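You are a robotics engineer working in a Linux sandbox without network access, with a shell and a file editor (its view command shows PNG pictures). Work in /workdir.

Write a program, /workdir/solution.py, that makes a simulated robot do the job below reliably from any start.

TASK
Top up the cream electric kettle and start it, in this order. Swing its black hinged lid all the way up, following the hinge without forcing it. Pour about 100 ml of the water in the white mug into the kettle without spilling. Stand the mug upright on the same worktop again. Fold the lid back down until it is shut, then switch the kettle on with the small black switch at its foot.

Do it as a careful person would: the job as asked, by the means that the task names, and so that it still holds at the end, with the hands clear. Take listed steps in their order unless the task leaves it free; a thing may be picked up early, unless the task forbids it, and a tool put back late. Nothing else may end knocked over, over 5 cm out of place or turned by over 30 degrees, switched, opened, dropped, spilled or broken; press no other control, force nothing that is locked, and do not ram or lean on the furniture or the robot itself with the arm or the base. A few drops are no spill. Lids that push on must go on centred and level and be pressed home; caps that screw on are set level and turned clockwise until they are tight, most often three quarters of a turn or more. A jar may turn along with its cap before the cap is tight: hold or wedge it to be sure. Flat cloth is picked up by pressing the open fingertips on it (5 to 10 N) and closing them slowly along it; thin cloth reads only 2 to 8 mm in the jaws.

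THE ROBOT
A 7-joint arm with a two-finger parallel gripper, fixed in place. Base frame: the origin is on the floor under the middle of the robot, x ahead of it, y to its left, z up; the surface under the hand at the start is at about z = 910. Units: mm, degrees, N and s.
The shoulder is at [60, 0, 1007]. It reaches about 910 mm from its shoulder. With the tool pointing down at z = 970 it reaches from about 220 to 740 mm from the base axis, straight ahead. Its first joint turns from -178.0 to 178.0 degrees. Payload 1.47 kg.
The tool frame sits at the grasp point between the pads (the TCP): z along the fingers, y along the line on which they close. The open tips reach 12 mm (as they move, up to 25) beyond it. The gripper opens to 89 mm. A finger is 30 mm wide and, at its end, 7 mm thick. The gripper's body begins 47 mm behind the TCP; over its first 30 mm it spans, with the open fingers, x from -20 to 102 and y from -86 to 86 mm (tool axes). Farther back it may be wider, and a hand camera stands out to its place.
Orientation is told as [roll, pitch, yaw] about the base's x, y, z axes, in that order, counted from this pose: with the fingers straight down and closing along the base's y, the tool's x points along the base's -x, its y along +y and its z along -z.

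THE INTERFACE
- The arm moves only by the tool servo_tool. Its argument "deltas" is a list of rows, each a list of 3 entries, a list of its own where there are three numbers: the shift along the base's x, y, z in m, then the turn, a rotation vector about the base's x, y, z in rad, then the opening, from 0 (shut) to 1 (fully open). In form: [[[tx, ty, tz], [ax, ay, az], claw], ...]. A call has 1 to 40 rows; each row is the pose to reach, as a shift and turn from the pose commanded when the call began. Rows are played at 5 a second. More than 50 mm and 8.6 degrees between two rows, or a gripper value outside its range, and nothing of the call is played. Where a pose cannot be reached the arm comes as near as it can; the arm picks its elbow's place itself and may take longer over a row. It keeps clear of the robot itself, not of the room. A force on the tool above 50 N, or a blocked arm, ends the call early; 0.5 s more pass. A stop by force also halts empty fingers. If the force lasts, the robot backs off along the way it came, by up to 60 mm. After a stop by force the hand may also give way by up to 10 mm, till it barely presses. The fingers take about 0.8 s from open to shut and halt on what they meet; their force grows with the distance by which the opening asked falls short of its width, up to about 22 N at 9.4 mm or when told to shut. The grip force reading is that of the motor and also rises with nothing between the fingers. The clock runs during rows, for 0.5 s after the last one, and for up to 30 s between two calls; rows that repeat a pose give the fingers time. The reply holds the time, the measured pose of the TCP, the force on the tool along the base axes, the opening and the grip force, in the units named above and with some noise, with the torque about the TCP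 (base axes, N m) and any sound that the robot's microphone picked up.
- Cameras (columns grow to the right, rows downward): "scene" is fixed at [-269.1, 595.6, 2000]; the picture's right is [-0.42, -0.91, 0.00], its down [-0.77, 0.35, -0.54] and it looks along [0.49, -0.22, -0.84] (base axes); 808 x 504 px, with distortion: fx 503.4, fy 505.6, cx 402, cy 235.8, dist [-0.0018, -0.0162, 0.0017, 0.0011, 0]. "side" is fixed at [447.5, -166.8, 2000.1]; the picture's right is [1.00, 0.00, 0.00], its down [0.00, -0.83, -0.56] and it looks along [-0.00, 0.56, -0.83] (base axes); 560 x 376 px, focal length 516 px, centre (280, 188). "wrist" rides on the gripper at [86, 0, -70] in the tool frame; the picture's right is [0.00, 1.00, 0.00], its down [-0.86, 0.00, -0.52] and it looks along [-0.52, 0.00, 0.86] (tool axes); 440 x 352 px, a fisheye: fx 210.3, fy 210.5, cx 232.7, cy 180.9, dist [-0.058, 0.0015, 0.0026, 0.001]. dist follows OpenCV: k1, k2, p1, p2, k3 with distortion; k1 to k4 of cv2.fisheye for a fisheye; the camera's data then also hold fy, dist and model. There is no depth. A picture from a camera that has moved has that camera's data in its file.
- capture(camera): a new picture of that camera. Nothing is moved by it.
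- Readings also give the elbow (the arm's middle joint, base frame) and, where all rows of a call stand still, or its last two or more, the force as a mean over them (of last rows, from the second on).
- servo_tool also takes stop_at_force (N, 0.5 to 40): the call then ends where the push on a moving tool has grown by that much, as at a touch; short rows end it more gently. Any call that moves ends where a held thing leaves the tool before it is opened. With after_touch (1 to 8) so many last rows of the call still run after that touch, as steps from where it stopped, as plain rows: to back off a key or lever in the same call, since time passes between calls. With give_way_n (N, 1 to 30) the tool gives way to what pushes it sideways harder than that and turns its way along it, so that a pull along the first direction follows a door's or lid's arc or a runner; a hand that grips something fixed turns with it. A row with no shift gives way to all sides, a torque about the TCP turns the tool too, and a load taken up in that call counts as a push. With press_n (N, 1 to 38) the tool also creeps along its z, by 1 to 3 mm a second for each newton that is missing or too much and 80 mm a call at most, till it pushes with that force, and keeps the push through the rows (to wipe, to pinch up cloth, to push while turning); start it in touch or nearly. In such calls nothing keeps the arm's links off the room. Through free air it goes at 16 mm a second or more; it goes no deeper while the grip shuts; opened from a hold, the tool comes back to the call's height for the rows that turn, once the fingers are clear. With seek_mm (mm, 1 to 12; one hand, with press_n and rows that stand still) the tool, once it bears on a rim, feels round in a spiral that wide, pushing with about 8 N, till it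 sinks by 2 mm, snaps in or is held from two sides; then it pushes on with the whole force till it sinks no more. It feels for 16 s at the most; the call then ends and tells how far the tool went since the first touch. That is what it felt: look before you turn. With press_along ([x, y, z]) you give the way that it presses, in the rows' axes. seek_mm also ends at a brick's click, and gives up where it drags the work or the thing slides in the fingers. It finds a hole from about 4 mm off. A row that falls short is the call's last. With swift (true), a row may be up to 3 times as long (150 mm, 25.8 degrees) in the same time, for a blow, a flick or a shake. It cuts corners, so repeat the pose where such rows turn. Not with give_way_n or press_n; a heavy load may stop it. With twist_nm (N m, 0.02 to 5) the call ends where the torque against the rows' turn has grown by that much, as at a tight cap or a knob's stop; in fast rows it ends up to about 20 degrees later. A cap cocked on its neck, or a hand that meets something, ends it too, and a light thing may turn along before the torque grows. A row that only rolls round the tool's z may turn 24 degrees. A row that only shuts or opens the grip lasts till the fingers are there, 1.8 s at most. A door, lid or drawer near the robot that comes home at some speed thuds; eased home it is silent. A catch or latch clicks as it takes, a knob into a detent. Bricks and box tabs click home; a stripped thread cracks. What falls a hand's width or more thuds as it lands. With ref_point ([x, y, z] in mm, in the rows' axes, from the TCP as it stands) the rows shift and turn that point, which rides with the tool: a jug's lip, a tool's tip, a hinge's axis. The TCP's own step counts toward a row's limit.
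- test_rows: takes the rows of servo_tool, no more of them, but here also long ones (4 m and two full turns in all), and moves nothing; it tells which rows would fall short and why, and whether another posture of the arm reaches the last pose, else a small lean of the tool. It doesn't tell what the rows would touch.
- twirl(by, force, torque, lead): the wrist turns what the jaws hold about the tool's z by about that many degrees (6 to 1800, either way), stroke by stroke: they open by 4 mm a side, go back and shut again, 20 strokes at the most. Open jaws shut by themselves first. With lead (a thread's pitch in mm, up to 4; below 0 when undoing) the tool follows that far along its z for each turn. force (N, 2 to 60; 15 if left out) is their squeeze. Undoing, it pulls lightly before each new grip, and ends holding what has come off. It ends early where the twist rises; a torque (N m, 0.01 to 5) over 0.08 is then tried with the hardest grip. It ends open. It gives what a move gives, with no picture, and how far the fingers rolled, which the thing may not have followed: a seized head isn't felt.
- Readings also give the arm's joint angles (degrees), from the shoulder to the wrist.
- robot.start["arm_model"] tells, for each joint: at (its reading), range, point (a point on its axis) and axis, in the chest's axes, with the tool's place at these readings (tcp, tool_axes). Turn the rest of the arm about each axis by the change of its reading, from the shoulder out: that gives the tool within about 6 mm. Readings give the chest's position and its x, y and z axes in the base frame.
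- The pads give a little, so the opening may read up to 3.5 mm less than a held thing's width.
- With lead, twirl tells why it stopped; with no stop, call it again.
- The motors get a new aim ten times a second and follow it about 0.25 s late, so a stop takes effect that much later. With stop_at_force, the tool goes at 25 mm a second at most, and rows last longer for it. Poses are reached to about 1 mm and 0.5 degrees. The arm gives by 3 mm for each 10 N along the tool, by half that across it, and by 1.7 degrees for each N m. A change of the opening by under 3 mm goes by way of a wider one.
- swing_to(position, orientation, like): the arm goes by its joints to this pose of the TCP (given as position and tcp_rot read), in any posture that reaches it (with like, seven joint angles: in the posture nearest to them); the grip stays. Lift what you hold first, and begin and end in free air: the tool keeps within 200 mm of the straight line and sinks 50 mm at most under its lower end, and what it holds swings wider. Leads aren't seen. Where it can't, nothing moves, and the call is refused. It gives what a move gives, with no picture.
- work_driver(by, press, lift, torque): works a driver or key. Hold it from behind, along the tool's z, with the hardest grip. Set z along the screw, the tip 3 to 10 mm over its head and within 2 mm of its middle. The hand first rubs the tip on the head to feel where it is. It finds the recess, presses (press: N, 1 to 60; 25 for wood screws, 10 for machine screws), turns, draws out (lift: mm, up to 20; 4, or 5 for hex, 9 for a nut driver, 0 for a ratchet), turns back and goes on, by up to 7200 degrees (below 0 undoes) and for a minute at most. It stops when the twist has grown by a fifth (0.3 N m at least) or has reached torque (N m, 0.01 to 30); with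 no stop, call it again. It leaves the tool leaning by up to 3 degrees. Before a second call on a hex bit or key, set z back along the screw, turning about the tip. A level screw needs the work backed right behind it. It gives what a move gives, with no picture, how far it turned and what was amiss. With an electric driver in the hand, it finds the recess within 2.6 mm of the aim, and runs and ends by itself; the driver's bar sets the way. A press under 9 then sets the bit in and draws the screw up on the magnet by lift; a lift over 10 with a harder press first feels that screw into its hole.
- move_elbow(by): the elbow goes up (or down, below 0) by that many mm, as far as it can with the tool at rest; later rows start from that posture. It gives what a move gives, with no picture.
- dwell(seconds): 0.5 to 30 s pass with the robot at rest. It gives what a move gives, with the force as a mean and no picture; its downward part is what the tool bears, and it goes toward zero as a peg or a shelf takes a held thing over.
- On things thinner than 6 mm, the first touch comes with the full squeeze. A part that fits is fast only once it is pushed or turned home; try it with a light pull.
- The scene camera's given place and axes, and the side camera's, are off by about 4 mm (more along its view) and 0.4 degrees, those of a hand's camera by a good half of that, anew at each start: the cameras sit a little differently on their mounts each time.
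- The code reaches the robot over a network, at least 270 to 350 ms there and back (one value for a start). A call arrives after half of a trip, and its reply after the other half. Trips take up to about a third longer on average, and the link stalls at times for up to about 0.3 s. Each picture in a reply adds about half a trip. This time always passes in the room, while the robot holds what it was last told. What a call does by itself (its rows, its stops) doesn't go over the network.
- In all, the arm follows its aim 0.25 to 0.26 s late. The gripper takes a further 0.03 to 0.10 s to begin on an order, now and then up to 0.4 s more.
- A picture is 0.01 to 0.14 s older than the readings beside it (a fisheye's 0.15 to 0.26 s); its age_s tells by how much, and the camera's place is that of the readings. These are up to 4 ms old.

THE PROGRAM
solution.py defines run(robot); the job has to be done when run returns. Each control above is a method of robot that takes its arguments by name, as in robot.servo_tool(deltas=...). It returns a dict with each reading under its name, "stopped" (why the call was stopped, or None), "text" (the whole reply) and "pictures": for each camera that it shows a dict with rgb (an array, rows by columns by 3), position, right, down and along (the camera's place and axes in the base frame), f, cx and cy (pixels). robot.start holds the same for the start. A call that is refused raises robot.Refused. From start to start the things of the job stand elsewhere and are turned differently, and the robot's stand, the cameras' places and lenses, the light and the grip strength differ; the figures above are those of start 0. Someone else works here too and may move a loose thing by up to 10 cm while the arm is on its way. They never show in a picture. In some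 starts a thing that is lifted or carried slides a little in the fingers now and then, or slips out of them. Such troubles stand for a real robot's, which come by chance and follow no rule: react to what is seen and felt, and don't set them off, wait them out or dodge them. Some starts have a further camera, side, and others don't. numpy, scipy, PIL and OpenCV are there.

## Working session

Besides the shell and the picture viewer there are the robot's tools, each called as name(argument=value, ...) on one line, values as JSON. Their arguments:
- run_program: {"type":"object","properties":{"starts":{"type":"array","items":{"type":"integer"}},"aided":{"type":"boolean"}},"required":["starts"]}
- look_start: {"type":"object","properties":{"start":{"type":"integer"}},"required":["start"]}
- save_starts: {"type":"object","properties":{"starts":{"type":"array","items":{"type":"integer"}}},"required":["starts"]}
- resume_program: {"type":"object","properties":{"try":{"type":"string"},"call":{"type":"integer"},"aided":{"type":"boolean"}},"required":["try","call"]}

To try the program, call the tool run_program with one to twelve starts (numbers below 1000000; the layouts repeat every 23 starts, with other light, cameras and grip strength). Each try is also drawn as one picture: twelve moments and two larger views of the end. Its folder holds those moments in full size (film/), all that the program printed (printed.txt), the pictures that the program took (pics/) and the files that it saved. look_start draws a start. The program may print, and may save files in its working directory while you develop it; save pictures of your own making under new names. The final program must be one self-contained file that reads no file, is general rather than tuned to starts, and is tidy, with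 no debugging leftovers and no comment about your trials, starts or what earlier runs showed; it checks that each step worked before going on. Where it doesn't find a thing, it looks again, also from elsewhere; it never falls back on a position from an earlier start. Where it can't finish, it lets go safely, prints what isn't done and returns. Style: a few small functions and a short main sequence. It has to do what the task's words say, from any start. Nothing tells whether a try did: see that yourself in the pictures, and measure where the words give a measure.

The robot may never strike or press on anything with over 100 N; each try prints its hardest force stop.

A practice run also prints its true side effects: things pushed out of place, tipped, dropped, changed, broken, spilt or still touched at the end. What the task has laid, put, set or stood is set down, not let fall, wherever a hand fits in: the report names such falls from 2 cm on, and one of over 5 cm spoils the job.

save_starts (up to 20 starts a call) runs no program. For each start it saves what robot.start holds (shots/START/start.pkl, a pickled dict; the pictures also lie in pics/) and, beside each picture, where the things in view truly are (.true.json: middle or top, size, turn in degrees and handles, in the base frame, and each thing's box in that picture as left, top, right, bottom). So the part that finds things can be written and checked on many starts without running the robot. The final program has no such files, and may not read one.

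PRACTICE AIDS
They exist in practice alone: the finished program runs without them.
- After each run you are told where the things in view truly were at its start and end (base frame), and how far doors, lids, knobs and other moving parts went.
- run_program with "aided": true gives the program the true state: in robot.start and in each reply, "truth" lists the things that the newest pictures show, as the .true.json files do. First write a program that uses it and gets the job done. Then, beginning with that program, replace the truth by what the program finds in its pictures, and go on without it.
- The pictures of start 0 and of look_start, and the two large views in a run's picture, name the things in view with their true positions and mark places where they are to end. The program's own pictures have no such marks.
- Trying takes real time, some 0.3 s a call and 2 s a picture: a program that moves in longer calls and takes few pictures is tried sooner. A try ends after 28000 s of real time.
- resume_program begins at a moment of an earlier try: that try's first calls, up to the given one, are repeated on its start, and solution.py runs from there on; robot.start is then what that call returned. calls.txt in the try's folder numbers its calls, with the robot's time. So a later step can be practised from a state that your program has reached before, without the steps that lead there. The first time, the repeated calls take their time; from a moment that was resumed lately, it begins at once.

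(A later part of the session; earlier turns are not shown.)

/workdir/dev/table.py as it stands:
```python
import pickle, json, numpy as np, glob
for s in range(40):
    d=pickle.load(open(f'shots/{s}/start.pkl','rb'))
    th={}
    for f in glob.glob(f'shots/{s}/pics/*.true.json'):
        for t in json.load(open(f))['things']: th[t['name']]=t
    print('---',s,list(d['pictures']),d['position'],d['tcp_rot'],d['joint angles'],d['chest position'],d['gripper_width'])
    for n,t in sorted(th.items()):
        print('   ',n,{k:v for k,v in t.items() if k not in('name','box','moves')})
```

View /workdir/dev/scene_m0.png

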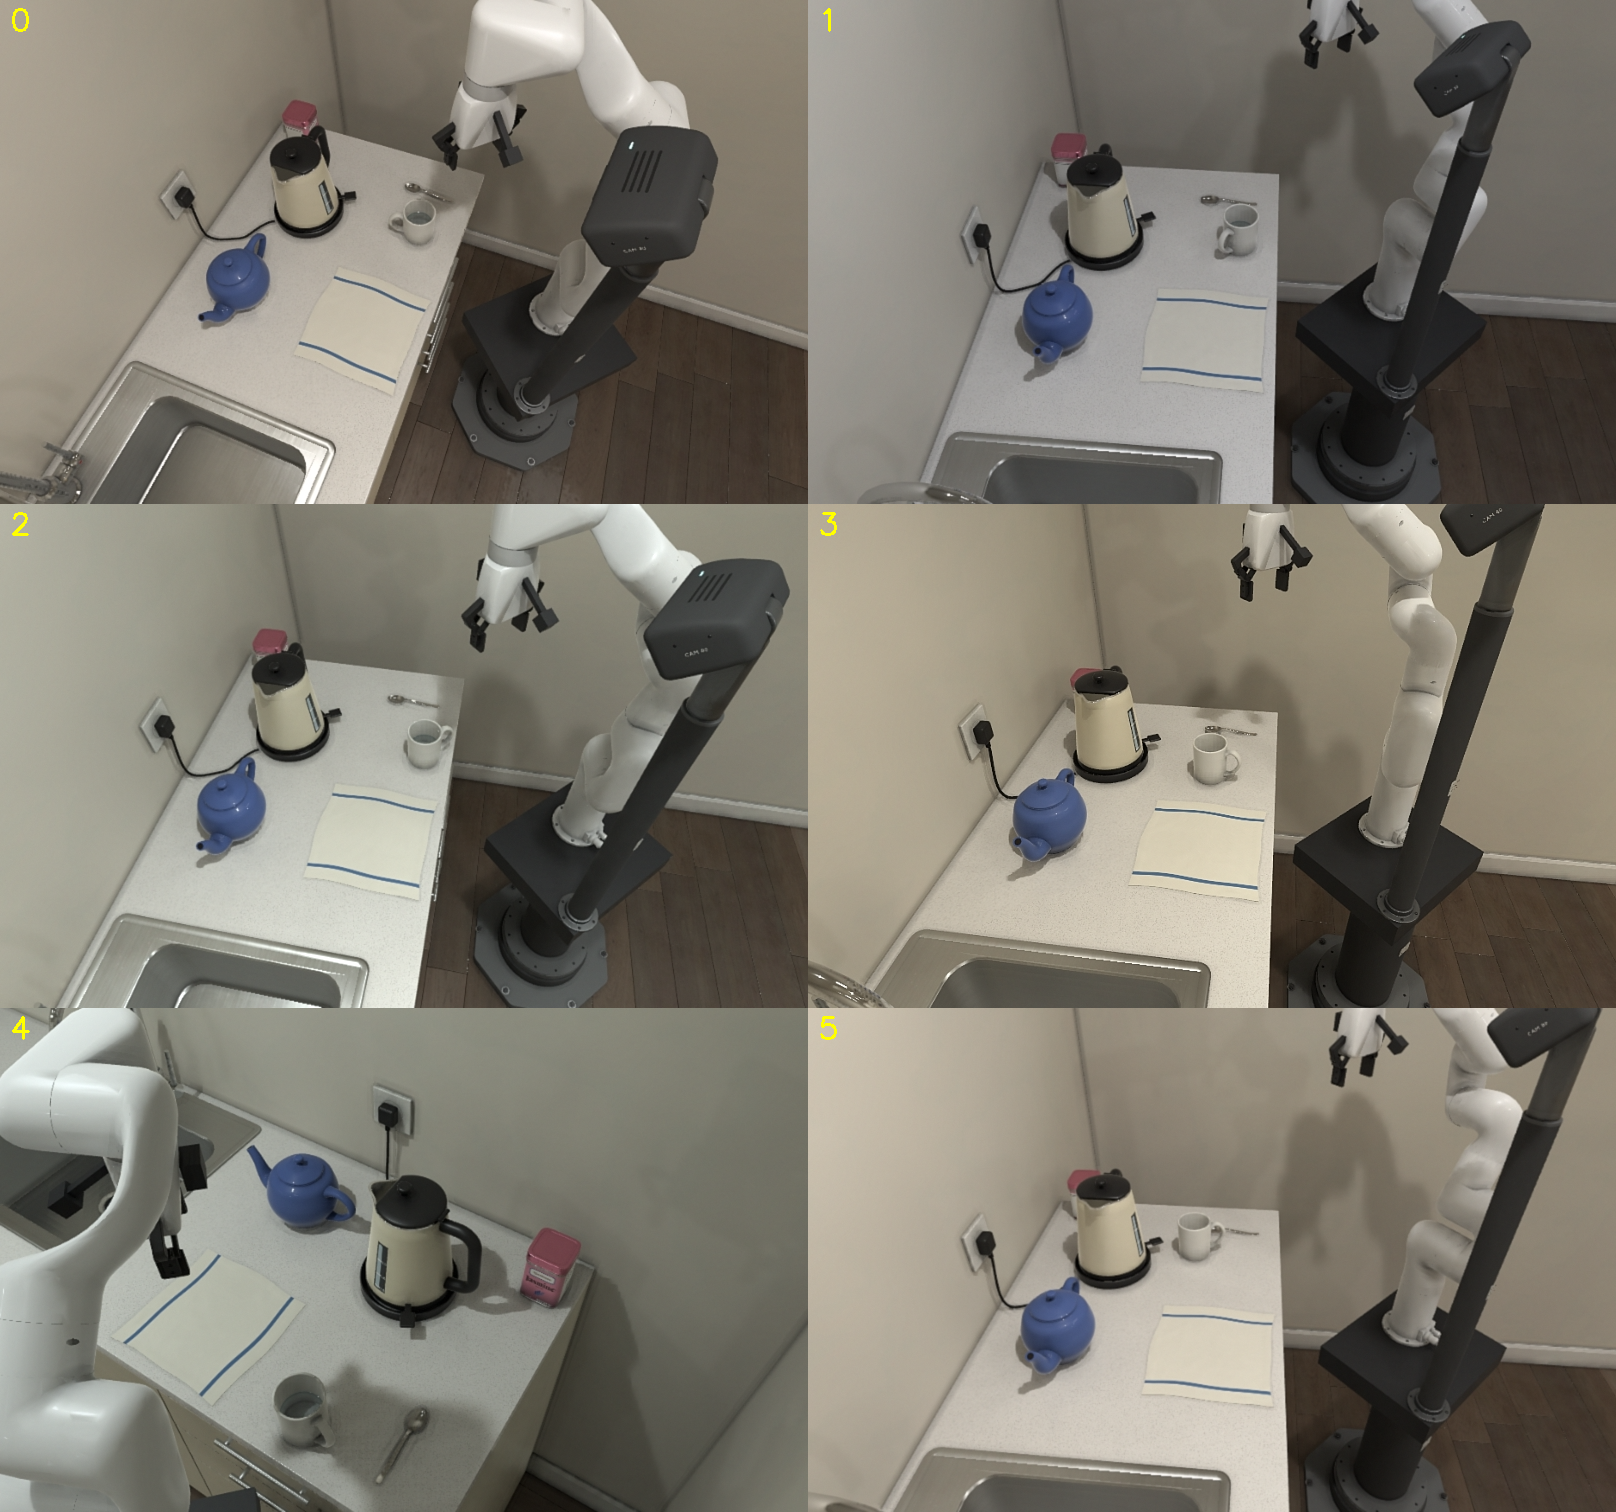

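View /workdir/dev/scene_m1.png

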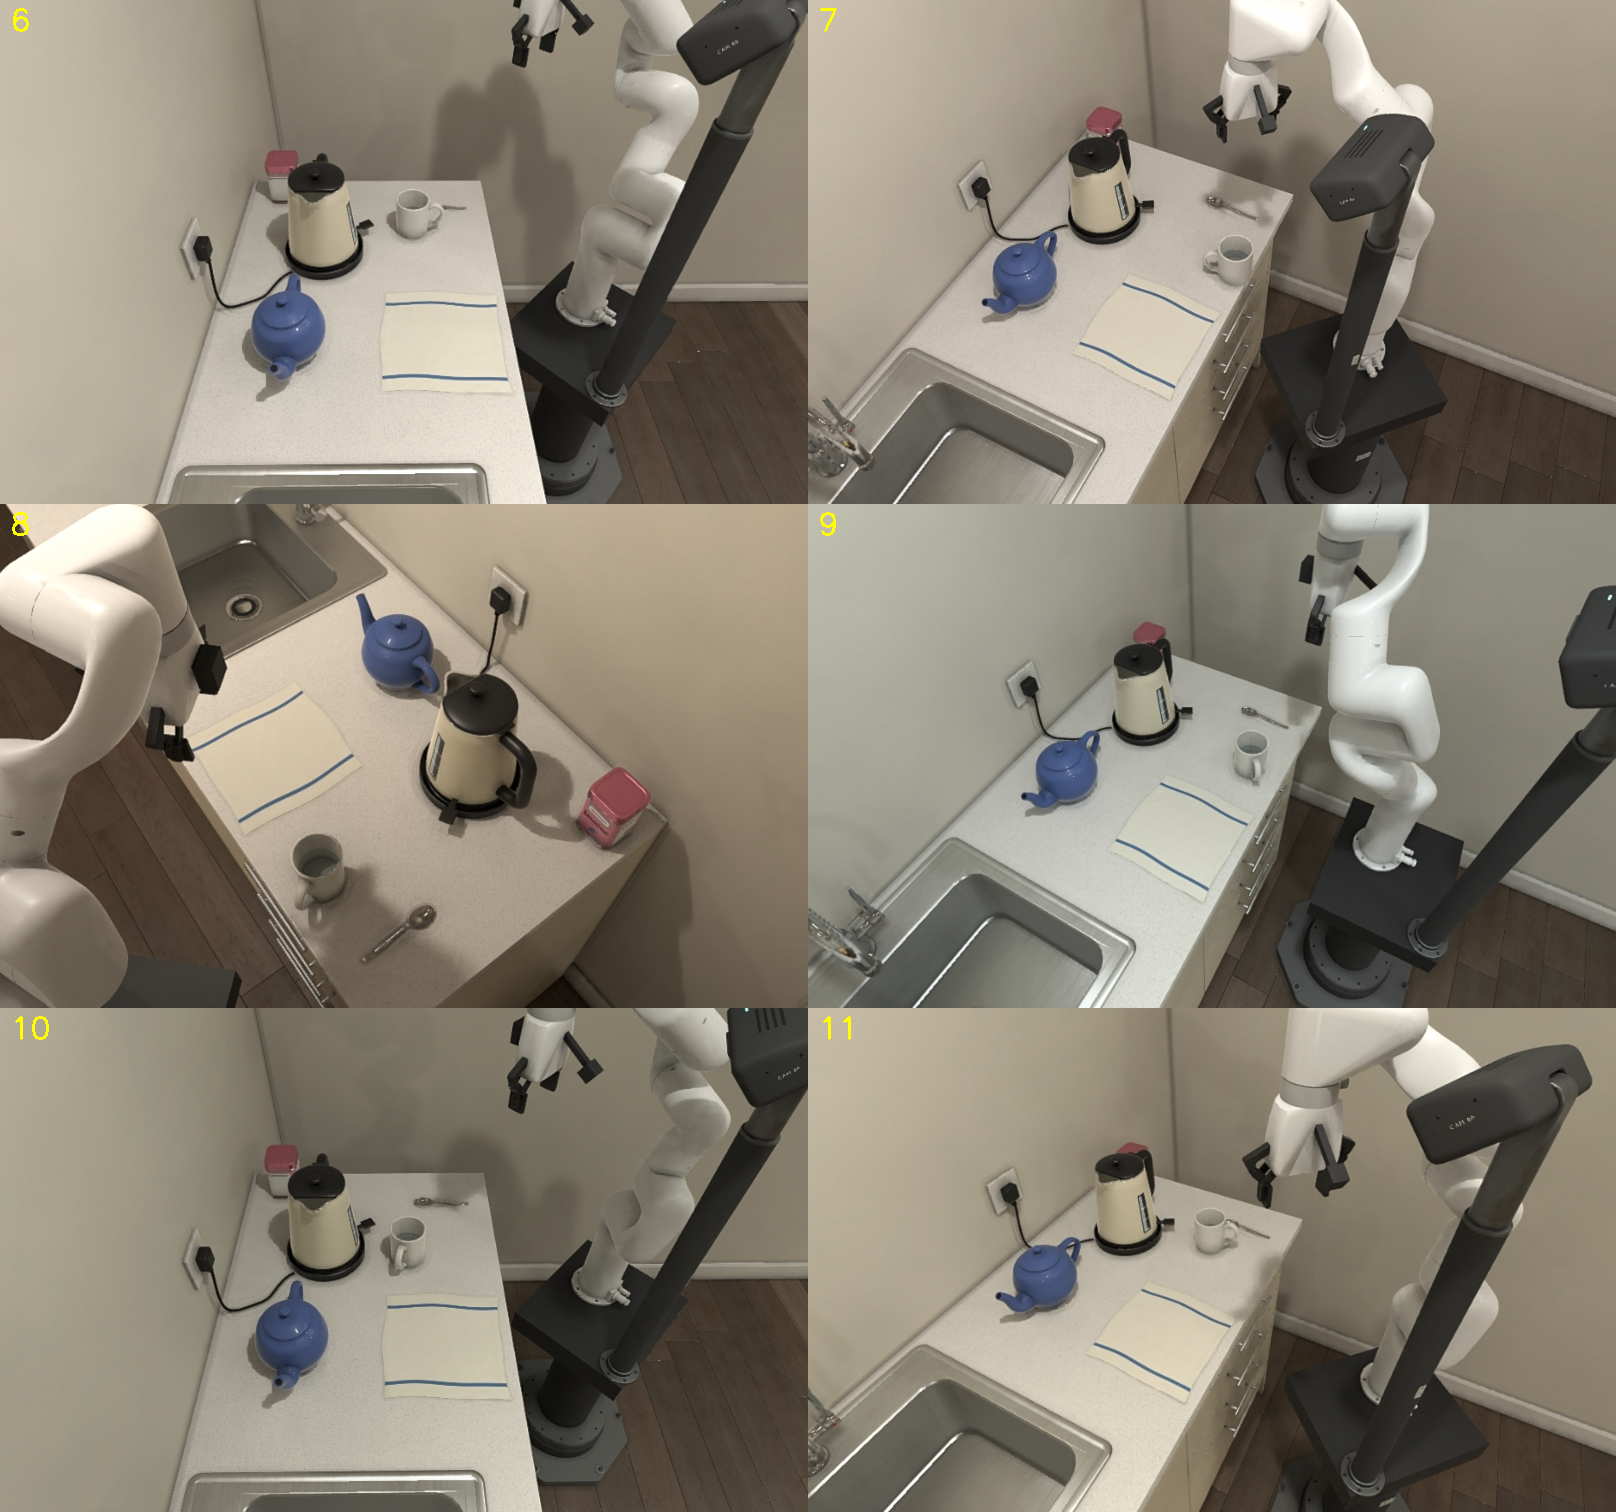

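```bash
cd /workdir; python3 dev/table.py | grep -e '---' | cut -c1-130 | tail -14
```

```text
--- 26 ['scene', 'wrist', 'side'] [320.4, 14.0, 1330.9] [0.0, 0.0, 0.1] [-103.0, -38.0, 35.0, 63.0, 36.7, 143.8, 136.9] [-0.0, -0.
--- 27 ['scene', 'wrist', 'side'] [237.1, 215.2, 1351.4] [0.0, 0.0, 0.0] [43.7, -8.1, 5.2, 54.0, 1.0, 134.1, -130.5] [0.1, -0.1, 1
--- 28 ['scene', 'wrist', 'side'] [320.3, -8.1, 1330.8] [0.0, 0.0, 0.0] [80.6, -29.2, -36.7, 65.7, -24.7, 135.7, -150.7] [0.2, 0.1
--- 29 ['scene', 'wrist', 'side'] [98.6, 304.6, 1330.7] [0.0, 0.0, 0.0] [79.3, -8.2, 2.7, 59.9, 0.5, 128.3, -97.7] [0.2, -0.1, 100
--- 30 ['scene', 'wrist', 'side'] [319.8, -15.6, 1331.0] [0.0, -0.1, 0.0] [88.8, -32.7, -36.9, 64.8, -29.4, 138.6, -146.3] [-0.0, 
--- 31 ['scene', 'wrist', 'side'] [212.8, 239.2, 1330.9] [0.0, 0.0, 0.0] [50.2, -12.7, 4.9, 64.3, 1.4, 128.3, -124.2] [0.0, -0.2, 
--- 32 ['scene', 'wrist', 'side'] [252.4, -196.9, 1330.3] [0.0, 0.0, 0.0] [-42.1, -14.2, -2.3, 65.8, -0.7, 128.4, 135.2] [0.0, -0.
--- 33 ['scene', 'wrist', 'side'] [215.8, 236.6, 1330.7] [0.0, 0.0, 0.0] [47.7, -12.8, 6.1, 64.3, 1.7, 128.4, -125.3] [-0.1, 0.0, 
--- 34 ['scene', 'wrist', 'side'] [280.5, 154.5, 1356.0] [0.0, 0.0, 0.1] [53.1, -9.0, -13.1, 53.3, -3.0, 135.4, -142.0] [-0.1, -0.
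--- 35 ['scene', 'wrist', 'side'] [184.2, 262.2, 1330.8] [0.0, 0.0, 0.0] [53.7, -11.6, 7.7, 63.2, 2.0, 128.3, -117.5] [-0.1, 0.1, 
--- 36 ['scene', 'wrist', 'side'] [331.5, 208.8, 1330.7] [0.0, 0.0, 0.0] [38.0, -0.4, -0.4, 51.0, 0.0, 129.3, -142.5] [0.1, -0.1, 
--- 37 ['scene', 'wrist', 'side'] [302.8, 104.2, 1355.5] [0.0, -0.1, 0.0] [78.3, -13.6, -35.3, 54.2, -11.4, 136.3, -144.6] [-0.0, 
--- 38 ['scene', 'wrist', 'side'] [307.5, 242.4, 1330.7] [0.0, 0.0, 0.1] [39.1, 0.7, 5.5, 49.7, -0.1, 129.6, -135.6] [-0.1, -0.2, 
--- 39 ['scene', 'wrist', 'side'] [98.7, 304.7, 1351.2] [0.0, 0.0, 0.0] [81.6, -1.9, 1.1, 47.0, 0.0, 134.8, -97.3] [-0.1, 0.0, 100
```

```bash
cd /workdir; cat > dev/kin0.py <<'E'
import pickle, numpy as np
from scipy.spatial.transform import Rotation as Rot
np.set_printoptions(precision=3,suppress=True)
for s in (0,9,14):
    d=pickle.load(open(f'shots/{s}/start.pkl','rb')); m=d['arm_model']
    q=-np.radians(m['at']); R=np.eye(3); t=np.zeros(3)
    for i in range(7):
        a=np.array(m['axis'][i]);p=np.array(m['point'][i])
        print(i,R@p+t,R@a)
        Ri=Rot.from_rotvec(a*q[i]).as_matrix()
        t=R@(p-Ri@p)+t; R=R@Ri
    print(R@m['tcp']+t, R@np.array(m['tool_axes']).T, m['range'])
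    print(np.array(d['chest axes']), m['tcp'], d['position'])
E
python3 dev/kin0.py
cat > solution.py <<'E'
import numpy as np, pickle
from scipy.spatial.transform import Rotation as Rot
R0=np.diag([-1.,1,-1])
def unit(v): v=np.asarray(v,float); return v/np.linalg.norm(v)
def rot(v): return Rot.from_rotvec(v).as_matrix()
def frame(z,x):
    z=unit(z); x=unit(np.asarray(x,float)-z*np.dot(x,z)); return np.column_stack([x,np.cross(z,x),z])
class Arm:
    def __init__(s,robot):
        s.r=robot; s.take(robot.start); s.claw=1.0
    def take(s,o):
        s.o=o; s.p=np.array(o['position']); s.R=Rot.from_euler('xyz',o['tcp_rot'],degrees=True).as_matrix()@R0
        return o
    def go(s,p,R,claw=None,step=40,turn=7,**kw):
        if claw is not None: s.claw=claw
        d=np.asarray(p)-s.p; w=Rot.from_matrix(R@s.R.T).as_rotvec()
        n=int(max(np.linalg.norm(d)/step,np.degrees(np.linalg.norm(w))/turn))+1
        rows=[[(d*k/n/1000).tolist(),(w*k/n).tolist(),s.claw] for k in range(1,n+1)]
        o=s.take(s.r.servo_tool(deltas=rows,**kw))
        print('go',np.round(p,1),'->',o['position'],o['tcp_rot'],o['joint angles'],o['stopped'],list(o['pictures']))
        return o
def run(robot):
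    a=Arm(robot)
    T={t['name']:t for t in robot.start['truth']}
    print(robot.start['truth'])
    lid=np.array(T['kettle lid']['centre']); mug=np.array(T['white mug']['centre'])
    shots=[]
    def snap():
        o=robot.capture(camera='wrist'); shots.append(o); 
    d=unit([1,1,0]); up=np.array([0,0,1.]); l=np.cross(up,d)
    Rd=frame(-up,-d)
    o=a.go(lid-40*d+150*up,Rd); print(o['text']); snap()
    a.go(lid-20*d+70*up,Rd); snap()
    a.go(lid+40*d+60*up,Rd); snap()
    a.go(lid-140*d+70*up,Rd); snap()
    a.go(lid-150*d-40*up,Rd); snap()
    a.go(lid-150*d-40*up-70*l,Rd); snap()
    a.go(lid-130*d+40*up+70*l,Rd); snap()
    a.go(mug+200*up,Rd); snap()
    a.go(mug+100*up+40*d,Rd); snap()
    a.go(mug+100*up-30*d,Rd); snap()
    a.go(mug+100*up-30*d,Rd,claw=0); snap()
    for i in range(3):
        print(robot.dwell(seconds=1)['text'])
    print(robot.dwell(seconds=5)['text'])
    pickle.dump(shots,open('shots_a.pkl','wb'))
E
```

```text
0 [60.  0.  0.] [0. 0. 1.]
1 [60.  0.  0.] [-0.  1.  0.]
2 [ 60.004   0.031 293.039] [-0. -0.  1.]
3 [112.408   0.014 292.983] [-0.  1. -0.]
4 [ 34.925   0.008 635.507] [-0. -0.  1.]
5 [ 34.925   0.008 635.507] [-0.  1.  0.]
6 [-41.14    0.028 732.488] [-0. -0.  1.]
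[-41.178   0.122 882.288] [[-1.  0. -0.]
 [-0. -1. -0.]
 [-0. -0.  1.]] [[-175.0, 175.0], [-116.0, 118.0], [-175.0, 175.0], [-3.0, 181.0], [-175.0, 175.0], [-95.0, 178.0], [-175.0, 175.0]]
[[ 1.  0.  0.]
 [-0.  1.  0.]
 [ 0.  0.  1.]] [221.0, 231.9, 323.9] [221.0, 232.1, 1331.0]
0 [60.  0.  0.] [0. 0. 1.]
1 [60.  0.  0.] [0. 1. 0.]
2 [ 59.984  -0.012 293.018] [-0.  0.  1.]
3 [112.508  -0.055 292.989] [-0.  1. -0.]
4 [ 34.978  -0.027 635.486] [0. 0. 1.]
5 [ 34.978  -0.027 635.486] [-0.  1.  0.]
6 [-41.072  -0.057 732.531] [-0. -0.  1.]
[-41.048  -0.135 882.331] [[-1.  0. -0.]
 [-0. -1. -0.]
 [-0. -0.  1.]] [[-175.0, 175.0], [-116.0, 118.0], [-175.0, 175.0], [-3.0, 181.0], [-175.0, 175.0], [-95.0, 178.0], [-175.0, 175.0]]
[[ 1. -0.  0.]
 [ 0.  1.  0.]
 [ 0.  0.  1.]] [319.8, -21.5, 323.9] [319.8, -21.5, 1331.0]
0 [60.  0.  0.] [0. 0. 1.]
1 [60.  0.  0.] [-0.  1.  0.]
2 [ 60.064   0.018 292.978] [0. 0. 1.]
3 [112.608   0.07  293.014] [-0.  1. -0.]
4 [ 35.056   0.115 635.441] [-0.  0.  1.]
5 [ 35.056   0.115 635.441] [-0.  1. -0.]
6 [-40.967   0.136 732.445] [ 0. -0.  1.]
[-40.94    0.118 882.245] [[-1. -0.  0.]
 [ 0. -1. -0.]
 [ 0. -0.  1.]] [[-175.0, 175.0], [-116.0, 118.0], [-175.0, 175.0], [-3.0, 181.0], [-175.0, 175.0], [-95.0, 178.0], [-175.0, 175.0]]
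[[ 1.  0.  0.]
 [-0.  1.  0.]
 [ 0.  0.  1.]] [24.4, 319.6, 323.9] [24.3, 319.8, 1330.7]
```

run_program(starts=[0], aided=true)

```text
start 0: the program ran to its end; ended at 37 s after 26 calls; force stops 0; side effects: none; picture: runs/003_start0/film.png
truly, at the start (base frame, mm): kettle lid middle [534.0, 499.0, 1125.0], turned to -0.0 degrees (shut 0.0, open 82.0); white mug middle [354.0, 286.0, 957.0], turned 65.0 degrees; kettle middle [554.0, 479.0, 1024.0], turned -45.0 degrees; right wash counter worktop top [396.0, 506.0, 910.0], turned -45.0 degrees; kettle switch middle [503.0, 393.0, 948.0], turned to 0.0 degrees (shut 0.0, open 14.0)
truly, at the end (base frame, mm): kettle lid middle [534.0, 499.0, 1125.0], turned to -0.0 degrees (shut 0.0, open 82.0); white mug middle [354.0, 286.0, 957.0], turned 65.0 degrees; kettle middle [554.0, 479.0, 1024.0], turned -45.0 degrees; right wash counter worktop top [396.0, 506.0, 910.0], turned -45.0 degrees; kettle switch middle [503.0, 393.0, 948.0], turned to 0.0 degrees (shut 0.0, open 14.0); teaspoon middle [445.0, 191.0, 917.0], turned 45.0 degrees; striped dish cloth middle [172.0, 495.0, 911.0]; top wash counter drawer middle [391.0, 422.0, 787.0], slid to 0.0 (shut 0.0, open 475.0); kettle base middle [532.0, 501.0, 921.0], turned -45.0 degrees; second wash counter drawer middle [391.0, 422.0, 641.0], slid to 0.0 (shut 0.0, open 475.0)
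truly, parts that move: kettle lid turns from 0 (shut) to 82 (open) degrees: -0 at the start, -0 to -0 on the way, -0 at the end; kettle switch turns from 0 (shut) to 14 (open) degrees: 0 at the start, 0 to 0 on the way, 0 at the end; top wash counter drawer slides from 0 (shut) to 475 (open) mm: 0 at the start, 0 to 0 on the way, 0 at the end; second wash counter drawer slides from 0 (shut) to 475 (open) mm: 0 at the start, 0 to 0 on the way, 0 at the end
.4, 36.1, -3.7, 113.9, -176.5] None []
go [ 427.9  392.9 1085. ] -> [424.8, 390.8, 1084.9] [0.3, 0.1, 45.0] [29.2, 12.5, 20.7, 83.0, -4.1, 85.4, -175.2] None []
go [ 477.4  343.4 1085. ] -> [475.4, 345.7, 1086.0] [-0.2, -0.2, 45.2] [-2.6, 19.0, 53.3, 81.2, -15.3, 87.1, -175.3] None []
go [ 392.6  456.6 1165. ] -> [397.0, 456.5, 1164.7] [0.2, 0.2, 44.9] [30.6, 34.6, 50.1, 43.5, -27.4, 110.4, -160.0] None []
go [ 354.  286. 1157.] -> [352.0, 286.3, 1156.6] [0.0, -0.5, 45.0] [-36.4, 46.7, 123.3, 94.4, -40.7, 109.8, -144.2] None []
go [ 382.3  314.3 1057. ] -> [386.6, 315.2, 1058.0] [-0.3, 0.1, 44.9] [-33.3, 51.4, 112.1, 103.6, -47.2, 98.2, -143.6] None []
go [ 332.8  264.8 1057. ] -> [334.5, 265.1, 1055.0] [0.1, 0.2, 44.9] [-46.0, 56.8, 123.9, 117.4, -44.5, 99.4, -139.2] None []
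go [ 332.8  264.8 1057. ] -> [332.0, 264.9, 1056.8] [0.2, 0.3, 45.3] [-45.9, 56.8, 124.2, 117.3, -44.3, 99.7, -139.3] None []
time: 26.8
position: [332.0, 264.9, 1056.7]
tcp_rot: [0.2, 0.3, 45.3]
wrist_force: [0.4, 0.6, -0.3]
mean force: [0.03, 0.04, 0.15]
wrist_torque: [0.03, -0.05, 0.01]
gripper_width: 0.1
grasp_force: 17.5
joint angles: [-45.9, 56.8, 124.2, 117.4, -44.3, 99.7, -139.3]
elbow: [248.0, -134.1, 1191.8]
chest position: [-0.1, 0.0, 1007.0]
chest axes: [[1.0, 0.0, 0.0], [0.0, 1.0, 0.0], [0.0, 0.0, 1.0]]
time: 28.6
position: [332.0, 264.9, 1056.7]
tcp_rot: [0.2, 0.3, 45.3]
wrist_force: [-0.4, -0.6, -0.1]
mean force: [0.18, -0.35, -0.17]
wrist_torque: [0.0, -0.01, -0.01]
gripper_width: 0.1
grasp_force: 17.5
joint angles: [-45.9, 56.8, 124.2, 117.4, -44.3, 99.7, -139.3]
elbow: [248.0, -134.1, 1191.8]
chest position: [-0.1, 0.0, 1007.0]
chest axes: [[1.0, 0.0, 0.0], [0.0, 1.0, 0.0], [0.0, 0.0, 1.0]]
time: 30.5
position: [332.0, 264.9, 1056.7]
tcp_rot: [0.2, 0.3, 45.3]
wrist_force: [0.2, -0.2, 0.3]
mean force: [0.2, -0.05, -0.03]
wrist_torque: [0.03, -0.03, 0.0]
gripper_width: 0.1
grasp_force: 17.6
joint angles: [-45.9, 56.8, 124.2, 117.4, -44.3, 99.7, -139.3]
elbow: [248.0, -134.1, 1191.8]
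chest position: [-0.1, 0.0, 1007.0]
chest axes: [[1.0, 0.0, 0.0], [0.0, 1.0, 0.0], [0.0, 0.0, 1.0]]
time: 36.3
position: [332.0, 264.9, 1056.7]
tcp_rot: [0.2, 0.3, 45.3]
wrist_force: [0.6, -0.9, 0.2]
mean force: [0.05, 0.03, 0.08]
wrist_torque: [-0.02, 0.04, 0.0]
gripper_width: 0.1
grasp_force: 17.6
joint angles: [-45.9, 56.8, 124.2, 117.4, -44.3, 99.7, -139.3]
elbow: [248.0, -134.1, 1191.8]
chest position: [-0.1, 0.0, 1007.0]
chest axes: [[1.0, 0.0, 0.0], [0.0, 1.0, 0.0], [0.0, 0.0, 1.0]]
```

```bash
cd /workdir; ls runs/003_start0 runs/003_start0/pics; cat runs/003_start0/printed.txt | head -30; cat runs/003_start0/calls.txt; cat > dev/sheet.py <<'E'
import sys,cv2,glob,numpy as np
out=sys.argv[1]; sc=float(sys.argv[2]); nc=int(sys.argv[3]); fs=sys.argv[4:]
ims=[]
for f in fs:
    im=cv2.imread(f); im=cv2.resize(im,None,fx=sc,fy=sc,interpolation=cv2.INTER_CUBIC if sc>1 else cv2.INTER_AREA)
    cv2.putText(im,'/'.join(f.split('/')[-3:]),(5,15),0,0.45,(0,255,255),1); ims.append(im)
h=max(i.shape[0] for i in ims); w=max(i.shape[1] for i in ims)
ims=[np.pad(i,((0,h-i.shape[0]),(0,w-i.shape[1]),(0,0))) for i in ims]
while len(ims)%nc: ims.append(ims[0]*0)
cv2.imwrite(out,np.vstack([np.hstack(ims[i:i+nc]) for i in range(0,len(ims),nc)]))
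E
python3 dev/sheet.py dev/v.png 1.2 3 $(ls runs/003_start0/pics/*wrist.png)
```

```text
runs/003_start0:
calls.txt
film
film.png
pics
printed.txt
shots_a.pkl
solution.py

runs/003_start0/pics:
000_scene.json
000_scene.png
000_side.json
000_side.png
000_wrist.json
000_wrist.png
002_wrist.json
002_wrist.png
004_wrist.json
004_wrist.png
007_wrist.json
007_wrist.png
009_wrist.json
009_wrist.png
011_wrist.json
011_wrist.png
014_wrist.json
014_wrist.png
016_wrist.json
016_wrist.png
019_wrist.json
019_wrist.png
021_wrist.json
021_wrist.png
023_wrist.json
023_wrist.png
026_wrist.json
026_wrist.png
[{'name': 'kettle lid', 'centre': [534.0, 499.0, 1125.0], 'handles': [[522.0, 510.0, 1148.0]], 'moves': 'turns', 'axis': [0.71, 0.71, 0.0], 'pivot': [575.0, 457.0, 1125.0], 'now': -0.0, 'shut_open': [0.0, 82.0]}, {'name': 'white mug', 'centre': [354.0, 286.0, 957.0], 'size': [116.0, 78.0, 95.0], 'yaw': 65.0, 'tilt': 0, 'foot_top_z': [910.0, 1005.0], 'handles': [[377.0, 335.0, 965.0]]}, {'name': 'kettle', 'centre': [554.0, 479.0, 1024.0], 'size': [219.0, 156.0, 196.0], 'yaw': -45.0, 'tilt': 0, 'foot_top_z': [926.0, 1122.0], 'handles': [[620.0, 412.0, 1039.0]]}, {'name': 'right wash counter worktop', 'top': [396.0, 506.0, 910.0], 'size': [747.0, 596.0], 'yaw': -45.0}, {'name': 'kettle switch', 'centre': [503.0, 393.0, 948.0], 'handles': [[501.0, 388.0, 952.0]], 'moves': 'turns', 'axis': [0.97, -0.26, 0.0], 'pivot': [513.0, 431.0, 948.0], 'now': 0.0, 'shut_open': [0.0, 14.0]}]
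go [ 505.7  470.7 1275. ] -> [333.1, 328.7, 1305.6] [0.0, 0.0, 17.9] [50.7, 22.2, -1.3, 23.7, 0.7, 134.1, -147.9] None []
time: 1.8
position: [333.1, 328.7, 1305.6]
tcp_rot: [0.0, 0.0, 17.9]
wrist_force: [-0.5, -0.2, 0.0]
wrist_torque: [0.03, -0.04, 0.02]
gripper_width: 88.8
grasp_force: 0.1
joint angles: [50.7, 22.2, -1.3, 23.7, 0.7, 134.1, -147.9]
elbow: [162.9, 119.8, 1259.7]
out of reach, approached as far as the arm can: row 5 (row 5: the arm is stretched; short by 37.0 mm and 4.0 degrees)
joints allow a turn about the tool's z of: [330.0, -30.0]
chest position: [-0.1, 0.0, 1007.0]
chest axes: [[1.0, 0.0, 0.0], [0.0, 1.0, 0.0], [0.0, 0.0, 1.0]]
go [ 519.9  484.9 1195. ] -> [351.9, 343.5, 1290.4] [0.1, -0.1, 21.1] [49.9, 26.1, -1.0, 21.1, 0.7, 132.7, -151.6] None []
go [ 562.3  527.3 1185. ] -> [355.6, 346.9, 1287.8] [0.2, -0.3, 21.6] [49.9, 25.5, -0.9, 22.8, 0.6, 131.3, -152.2] None []
go [ 435.  400. 1195.] -> [435.6, 401.4, 1197.1] [-0.2, 0.0, 44.7] [44.2, 30.1, 6.4, 36.1, -3.7, 113.9, -176.5] None []
go [ 427.9  392.9 1085. ] -> [424.8, 390.8, 1084.9] [0.3, 0.1, 45.0] [29.2, 12.5, 20.7, 83.0, -4.1, 85.4, -175.2] None []
go [ 477.4  343.4 1085. ] -> [475.4, 345.7, 1086.0] [-0.2, -0.2, 45.2] [-2.6, 19.0, 53.3, 81.2, -15.3, 87.1, -175.3] None []
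go [ 392.6  456.6 1165. ] -> [397.0, 456.5, 1164.7] [0.2, 0.2, 44.9] [30.6, 34.6, 50.1, 43.5, -27.4, 110.4, -160.0] None []
go [ 354.  286. 1157.] -> [352.0, 286.3, 1156.6] [0.0, -0.5, 45.0] [-36.4, 46.7, 123.3, 94.4, -40.7, 109.8, -144.2] None []
go [ 382.3  314.3 1057. ] -> [386.6, 315.2, 1058.0] [-0.3, 0.1, 44.9] [-33.3, 51.4, 112.1, 103.6, -47.2, 98.2, -143.6] None []
go [ 332.8  264.8 1057. ] -> [334.5, 265.1, 1055.0] [0.1, 0.2, 44.9] [-46.0, 56.8, 123.9, 117.4, -44.5, 99.4, -139.2] None []
go [ 332.8  264.8 1057. ] -> [332.0, 264.9, 1056.8] [0.2, 0.3, 45.3] [-45.9, 56.8, 124.2, 117.3, -44.3, 99.7, -139.3] None []
time: 26.8
position: [332.0, 264.9, 1056.7]
tcp_rot: [0.2, 0.3, 45.3]
wrist_force: [0.4, 0.6, -0.3]
mean force: [0.03, 0.04, 0.15]
1 1.8 s servo_tool
2 2.2 s capture
3 3.6 s servo_tool
4 3.9 s capture
5 5.2 s servo_tool
6 5.6 s capture
7 7.8 s servo_tool
8 8.2 s capture
9 9.9 s servo_tool
10 10.3 s capture
11 12.5 s servo_tool
12 12.8 s capture
13 14.7 s servo_tool
14 15.0 s capture
15 17.7 s servo_tool
16 18.0 s capture
17 20.4 s servo_tool
18 20.8 s capture
19 22.4 s servo_tool
20 22.7 s capture
21 24.4 s servo_tool
22 24.8 s capture
23 26.8 s dwell
24 28.6 s dwell
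25 30.5 s dwell
26 36.3 s dwell
```

View /workdir/dev/v.png

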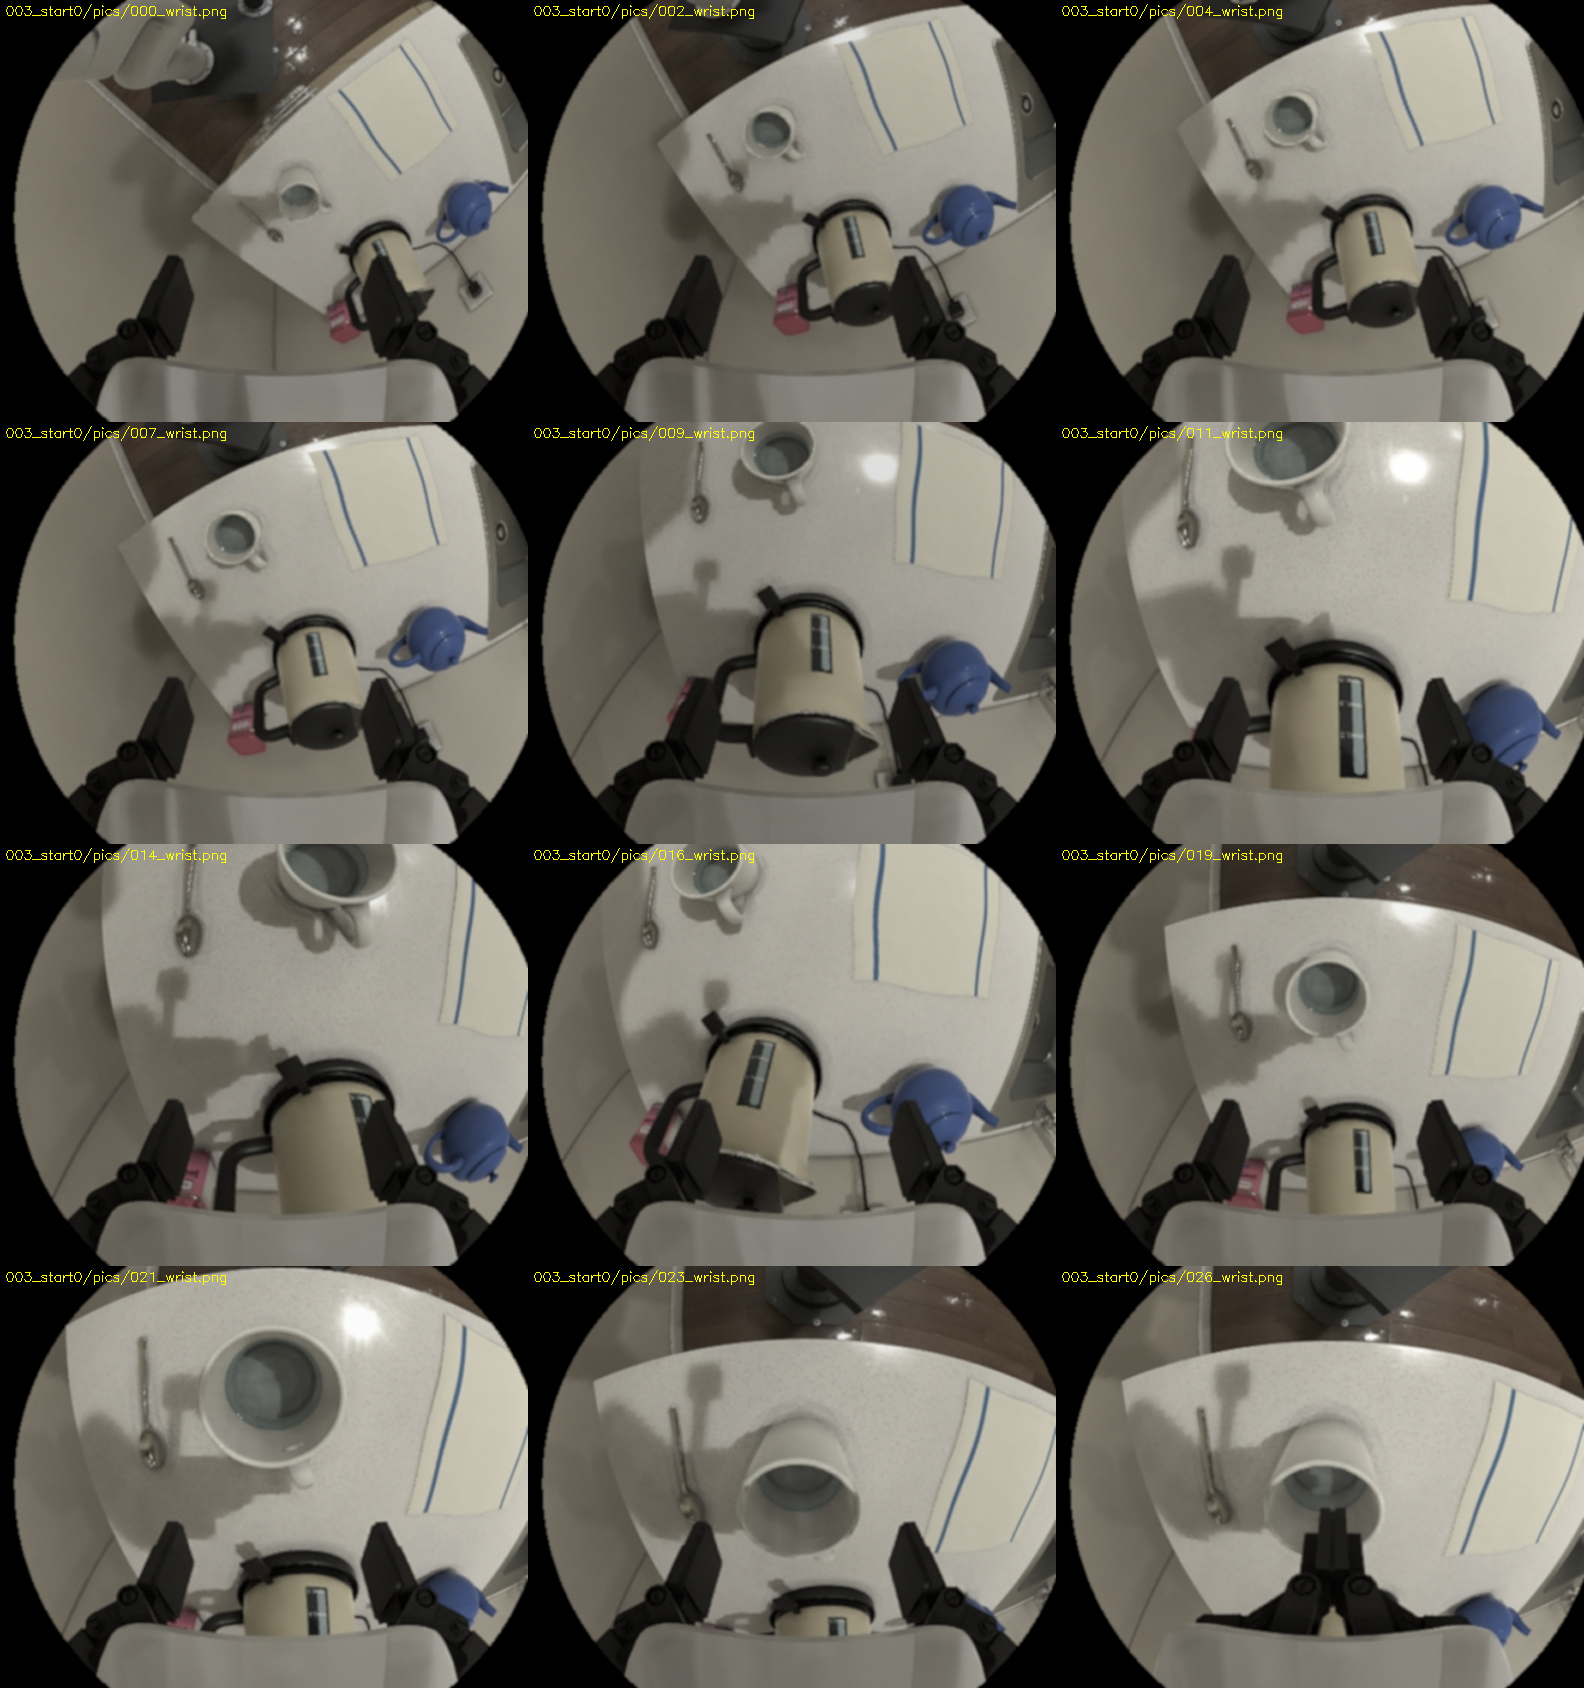

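```bash
cd /workdir; cat > dev/base.py <<'E'
import numpy as np, pickle
from scipy.spatial.transform import Rotation as Rot
from scipy.optimize import least_squares
np.set_printoptions(precision=2,suppress=True,linewidth=160)
R0=np.diag([-1.,1,-1]); UP=np.array([0,0,1.])
def unit(v): v=np.asarray(v,float); return v/np.linalg.norm(v)
def rot(axis,deg): return Rot.from_rotvec(unit(axis)*np.radians(deg)).as_matrix()
def hd(az): return np.array([np.cos(np.radians(az)),np.sin(np.radians(az)),0])
def tool(az,dip):
    z=hd(az)*np.cos(np.radians(dip))-UP*np.sin(np.radians(dip)); y=hd(az-90)
    return np.column_stack([np.cross(y,z),y,z])
PTS=np.array([[60,0,1007],[60,0,1007],[60,0,1300],[112.5,0,1300],[35,0,1642.5],[35,0,1642.5],[-41,0,1739.5]],float)
AX=np.array([[0,0,1],[0,1,0]]*3+[[0,0,1]],float)
LIM=np.array([[-175.0, 175.0], [-116.0, 118.0], [-175.0, 175.0], [-3.0, 181.0], [-175.0, 175.0], [-95.0, 178.0], [-175.0, 175.0]])
def fk(q,full=False):
    R=np.eye(3);t=np.zeros(3);P=[];A=[]
    for p,a,x in zip(PTS,AX,np.radians(q)):
        P.append(R@p+t);A.append(R@a)
        c,s=np.cos(x),np.sin(x)
        Ri=np.array([[c,-s,0],[s,c,0],[0,0,1]]) if a[2] else np.array([[c,0,s],[0,1,0],[-s,0,c]])
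        t=R@(p-Ri@p)+t;R=R@Ri
    p=R@np.array([-41,0,1889.3])+t; R=R@np.diag([-1.,-1,1])
    return (p,R,np.array(P),np.array(A)) if full else (p,R)
def ik(p,R,q0,it=60):
    q=np.array(q0,float)
    for _ in range(it):
        pp,RR,P,A=fk(q,True)
        e=np.r_[p-pp,200*Rot.from_matrix(R@RR.T).as_rotvec()]
        if np.linalg.norm(e)<0.1: break
        J=np.vstack([np.cross(A,pp-P).T,200*A.T])
        dq=np.degrees(J.T@np.linalg.solve(J@J.T+100*np.eye(6),e))
        q=np.clip(q+dq*min(1,15/np.abs(dq).max()),LIM[:,0],LIM[:,1])
    return q,np.linalg.norm(e)
class Arm:
    def __init__(s,robot):
        s.r=robot; s.take(robot.start); s.claw=min(1.0,robot.start['gripper_width']/88.5); s.shots=[]
    def take(s,o):
        s.o=o; s.p=np.array(o['position']); s.R=Rot.from_euler('xyz',o['tcp_rot'],degrees=True).as_matrix()@R0
        return o
    def say(s,tag):
        o=s.o
        print(tag,'t',o['time'],o['position'],o['tcp_rot'],'q',o['joint angles'],'F',o['wrist_force'],o.get('mean force'),'T',o['wrist_torque'],'w',o['gripper_width'],o['grasp_force'],o['stopped'] or '')
        known=('time','position','tcp_rot','wrist_','mean force','gripper_w','grasp_f','joint angles','elbow','chest','joints allow')
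        for l in o['text'].split('\n'):
            if not l.startswith(known): print('    |',l)
    def path(s,poses,claw=None,settle=2,tag='path',**kw):
        if claw is not None: s.claw=claw
        poses=list(poses)+[poses[-1]]*settle
        rows=[[((p-s.p)/1000).tolist(),Rot.from_matrix(R@s.R.T).as_rotvec().tolist(),s.claw] for p,R in poses]
        o=s.take(s.r.servo_tool(deltas=rows,**kw)); s.say(tag); return o
    def go(s,p,R=None,step=35,turn=7,tag='go',**kw):
        if R is None: R=s.R
        d=np.asarray(p)-s.p; w=Rot.from_matrix(R@s.R.T).as_rotvec()
        n=int(max(np.linalg.norm(d)/step,np.degrees(np.linalg.norm(w))/turn))+1
        return s.path([(s.p+d*k/n,Rot.from_rotvec(w*k/n).as_matrix()@s.R) for k in range(1,n+1)],tag=tag,**kw)
    def grip(s,claw,n=3): return s.path([(s.p,s.R)],claw=claw,settle=n,tag='grip')
    def swing(s,p,R,like):
        o=s.take(s.r.swing_to(position=list(map(float,p)),orientation=Rot.from_matrix(R@R0).as_euler('xyz',degrees=True).tolist(),like=list(map(float,like)))); s.say('swing'); return o
    def dwell(s,t):
        o=s.take(s.r.dwell(seconds=t)); s.say('dwell'); return o
    def snap(s,*cams):
        for c in cams or ('wrist',):
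            o=s.r.capture(camera=c); s.shots.append(o)
        return o
def truth(o): return {t['name']:t for t in o.get('truth',[])}
E
cat > dev/e2.py <<'E'
def run(robot):
    a=Arm(robot); T=truth(robot.start)
    lid=np.array(T['kettle lid']['centre']); knob=np.array(T['kettle lid']['handles'][0]); sw=np.array(T['kettle switch']['handles'][0])
    az=T['kettle']['yaw']+90; u=hd(az); v=hd(az+90)
    p=lid-220*u+130*UP; R=tool(az,40)
    q,e=ik(p,R,[az,-20,0,100,0,40,0]); print(q,e)
    a.swing(p,R,q); a.dwell(0.5); a.snap('wrist','scene','side')
    a.go(knob-60*u+60*UP,tool(az,30)); a.snap()
    a.go(knob+30*u+50*UP,tool(az,25)); a.snap()
    a.go(knob-30*u+20*UP,tool(az,20)); a.snap('wrist','scene','side')
    a.go(knob-100*u-20*UP,tool(az,0)); a.snap()
    a.go(knob-140*u-70*UP,tool(az,0)); a.snap()
    a.go(knob-140*u+20*UP,tool(az,20))
    a.go(sw-40*u+90*UP,tool(az,40)); a.snap()
    a.go(sw-25*u+35*UP,tool(az,50)); a.snap('wrist','scene','side')
    pickle.dump(a.shots,open('shots_b.pkl','wb'))
E
cat dev/base.py dev/e2.py > solution.py; python3 -c "
exec(open('dev/base.py').read())
print(fk([54.14, -12.85, 0.74, 64.47, 0.21, 128.39, -125.03]))
u=hd(45);knob=np.array([522,510,1148.]);sw=np.array([501,388,952.])
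q=[45,-20,0,100,0,40,0]
for p,d in [(knob-220*u+100*UP,40),(knob-60*u+60*UP,30),(knob+30*u+50*UP,25),(knob-100*u-20*UP,0),(knob-140*u-70*UP,0),(sw-40*u+90*UP,40),(sw-25*u+35*UP,50)]:
    q,e=ik(p,tool(45,d),q);print(q,e,fk(q,True)[2][5])
"
```

```text
(array([ 221.03,  231.94, 1330.92]), array([[-1., -0., -0.],
       [-0.,  1., -0.],
       [ 0., -0., -1.]]))
[ 44.79 -32.74   4.21 124.43  -1.76  38.35   5.27] 0.011812708356361877 [ 203.27  181.42 1348.65]
[ 39.95  -4.9    7.59 113.59  -9.35  11.46  10.98] 0.012233529659223577 [ 312.31  279.81 1266.79]
[ 40.38  12.68   6.33  97.27 -21.44   5.47  20.75] 0.005794883633575625 [ 382.85  332.77 1237.88]
[ 87.51   8.29 -38.23 139.31   5.53 -55.56   2.  ] 0.0005051114564571417 [ 278.66  262.9  1052.05]
[ 87.4   11.35 -37.54 148.21   5.84 -66.71   4.6 ] 0.00042913663782048067 [ 252.8   232.18 1002.25]
[ 55.78 -10.84 -13.09 140.42  12.37   0.19 -15.58] 0.05977697316384126 [ 291.37  207.13 1144.53]
[ 54.37  -2.28 -12.38 134.53  11.39   7.9  -13.9 ] 0.031883704884298675 [ 318.24  231.1  1128.61]
```

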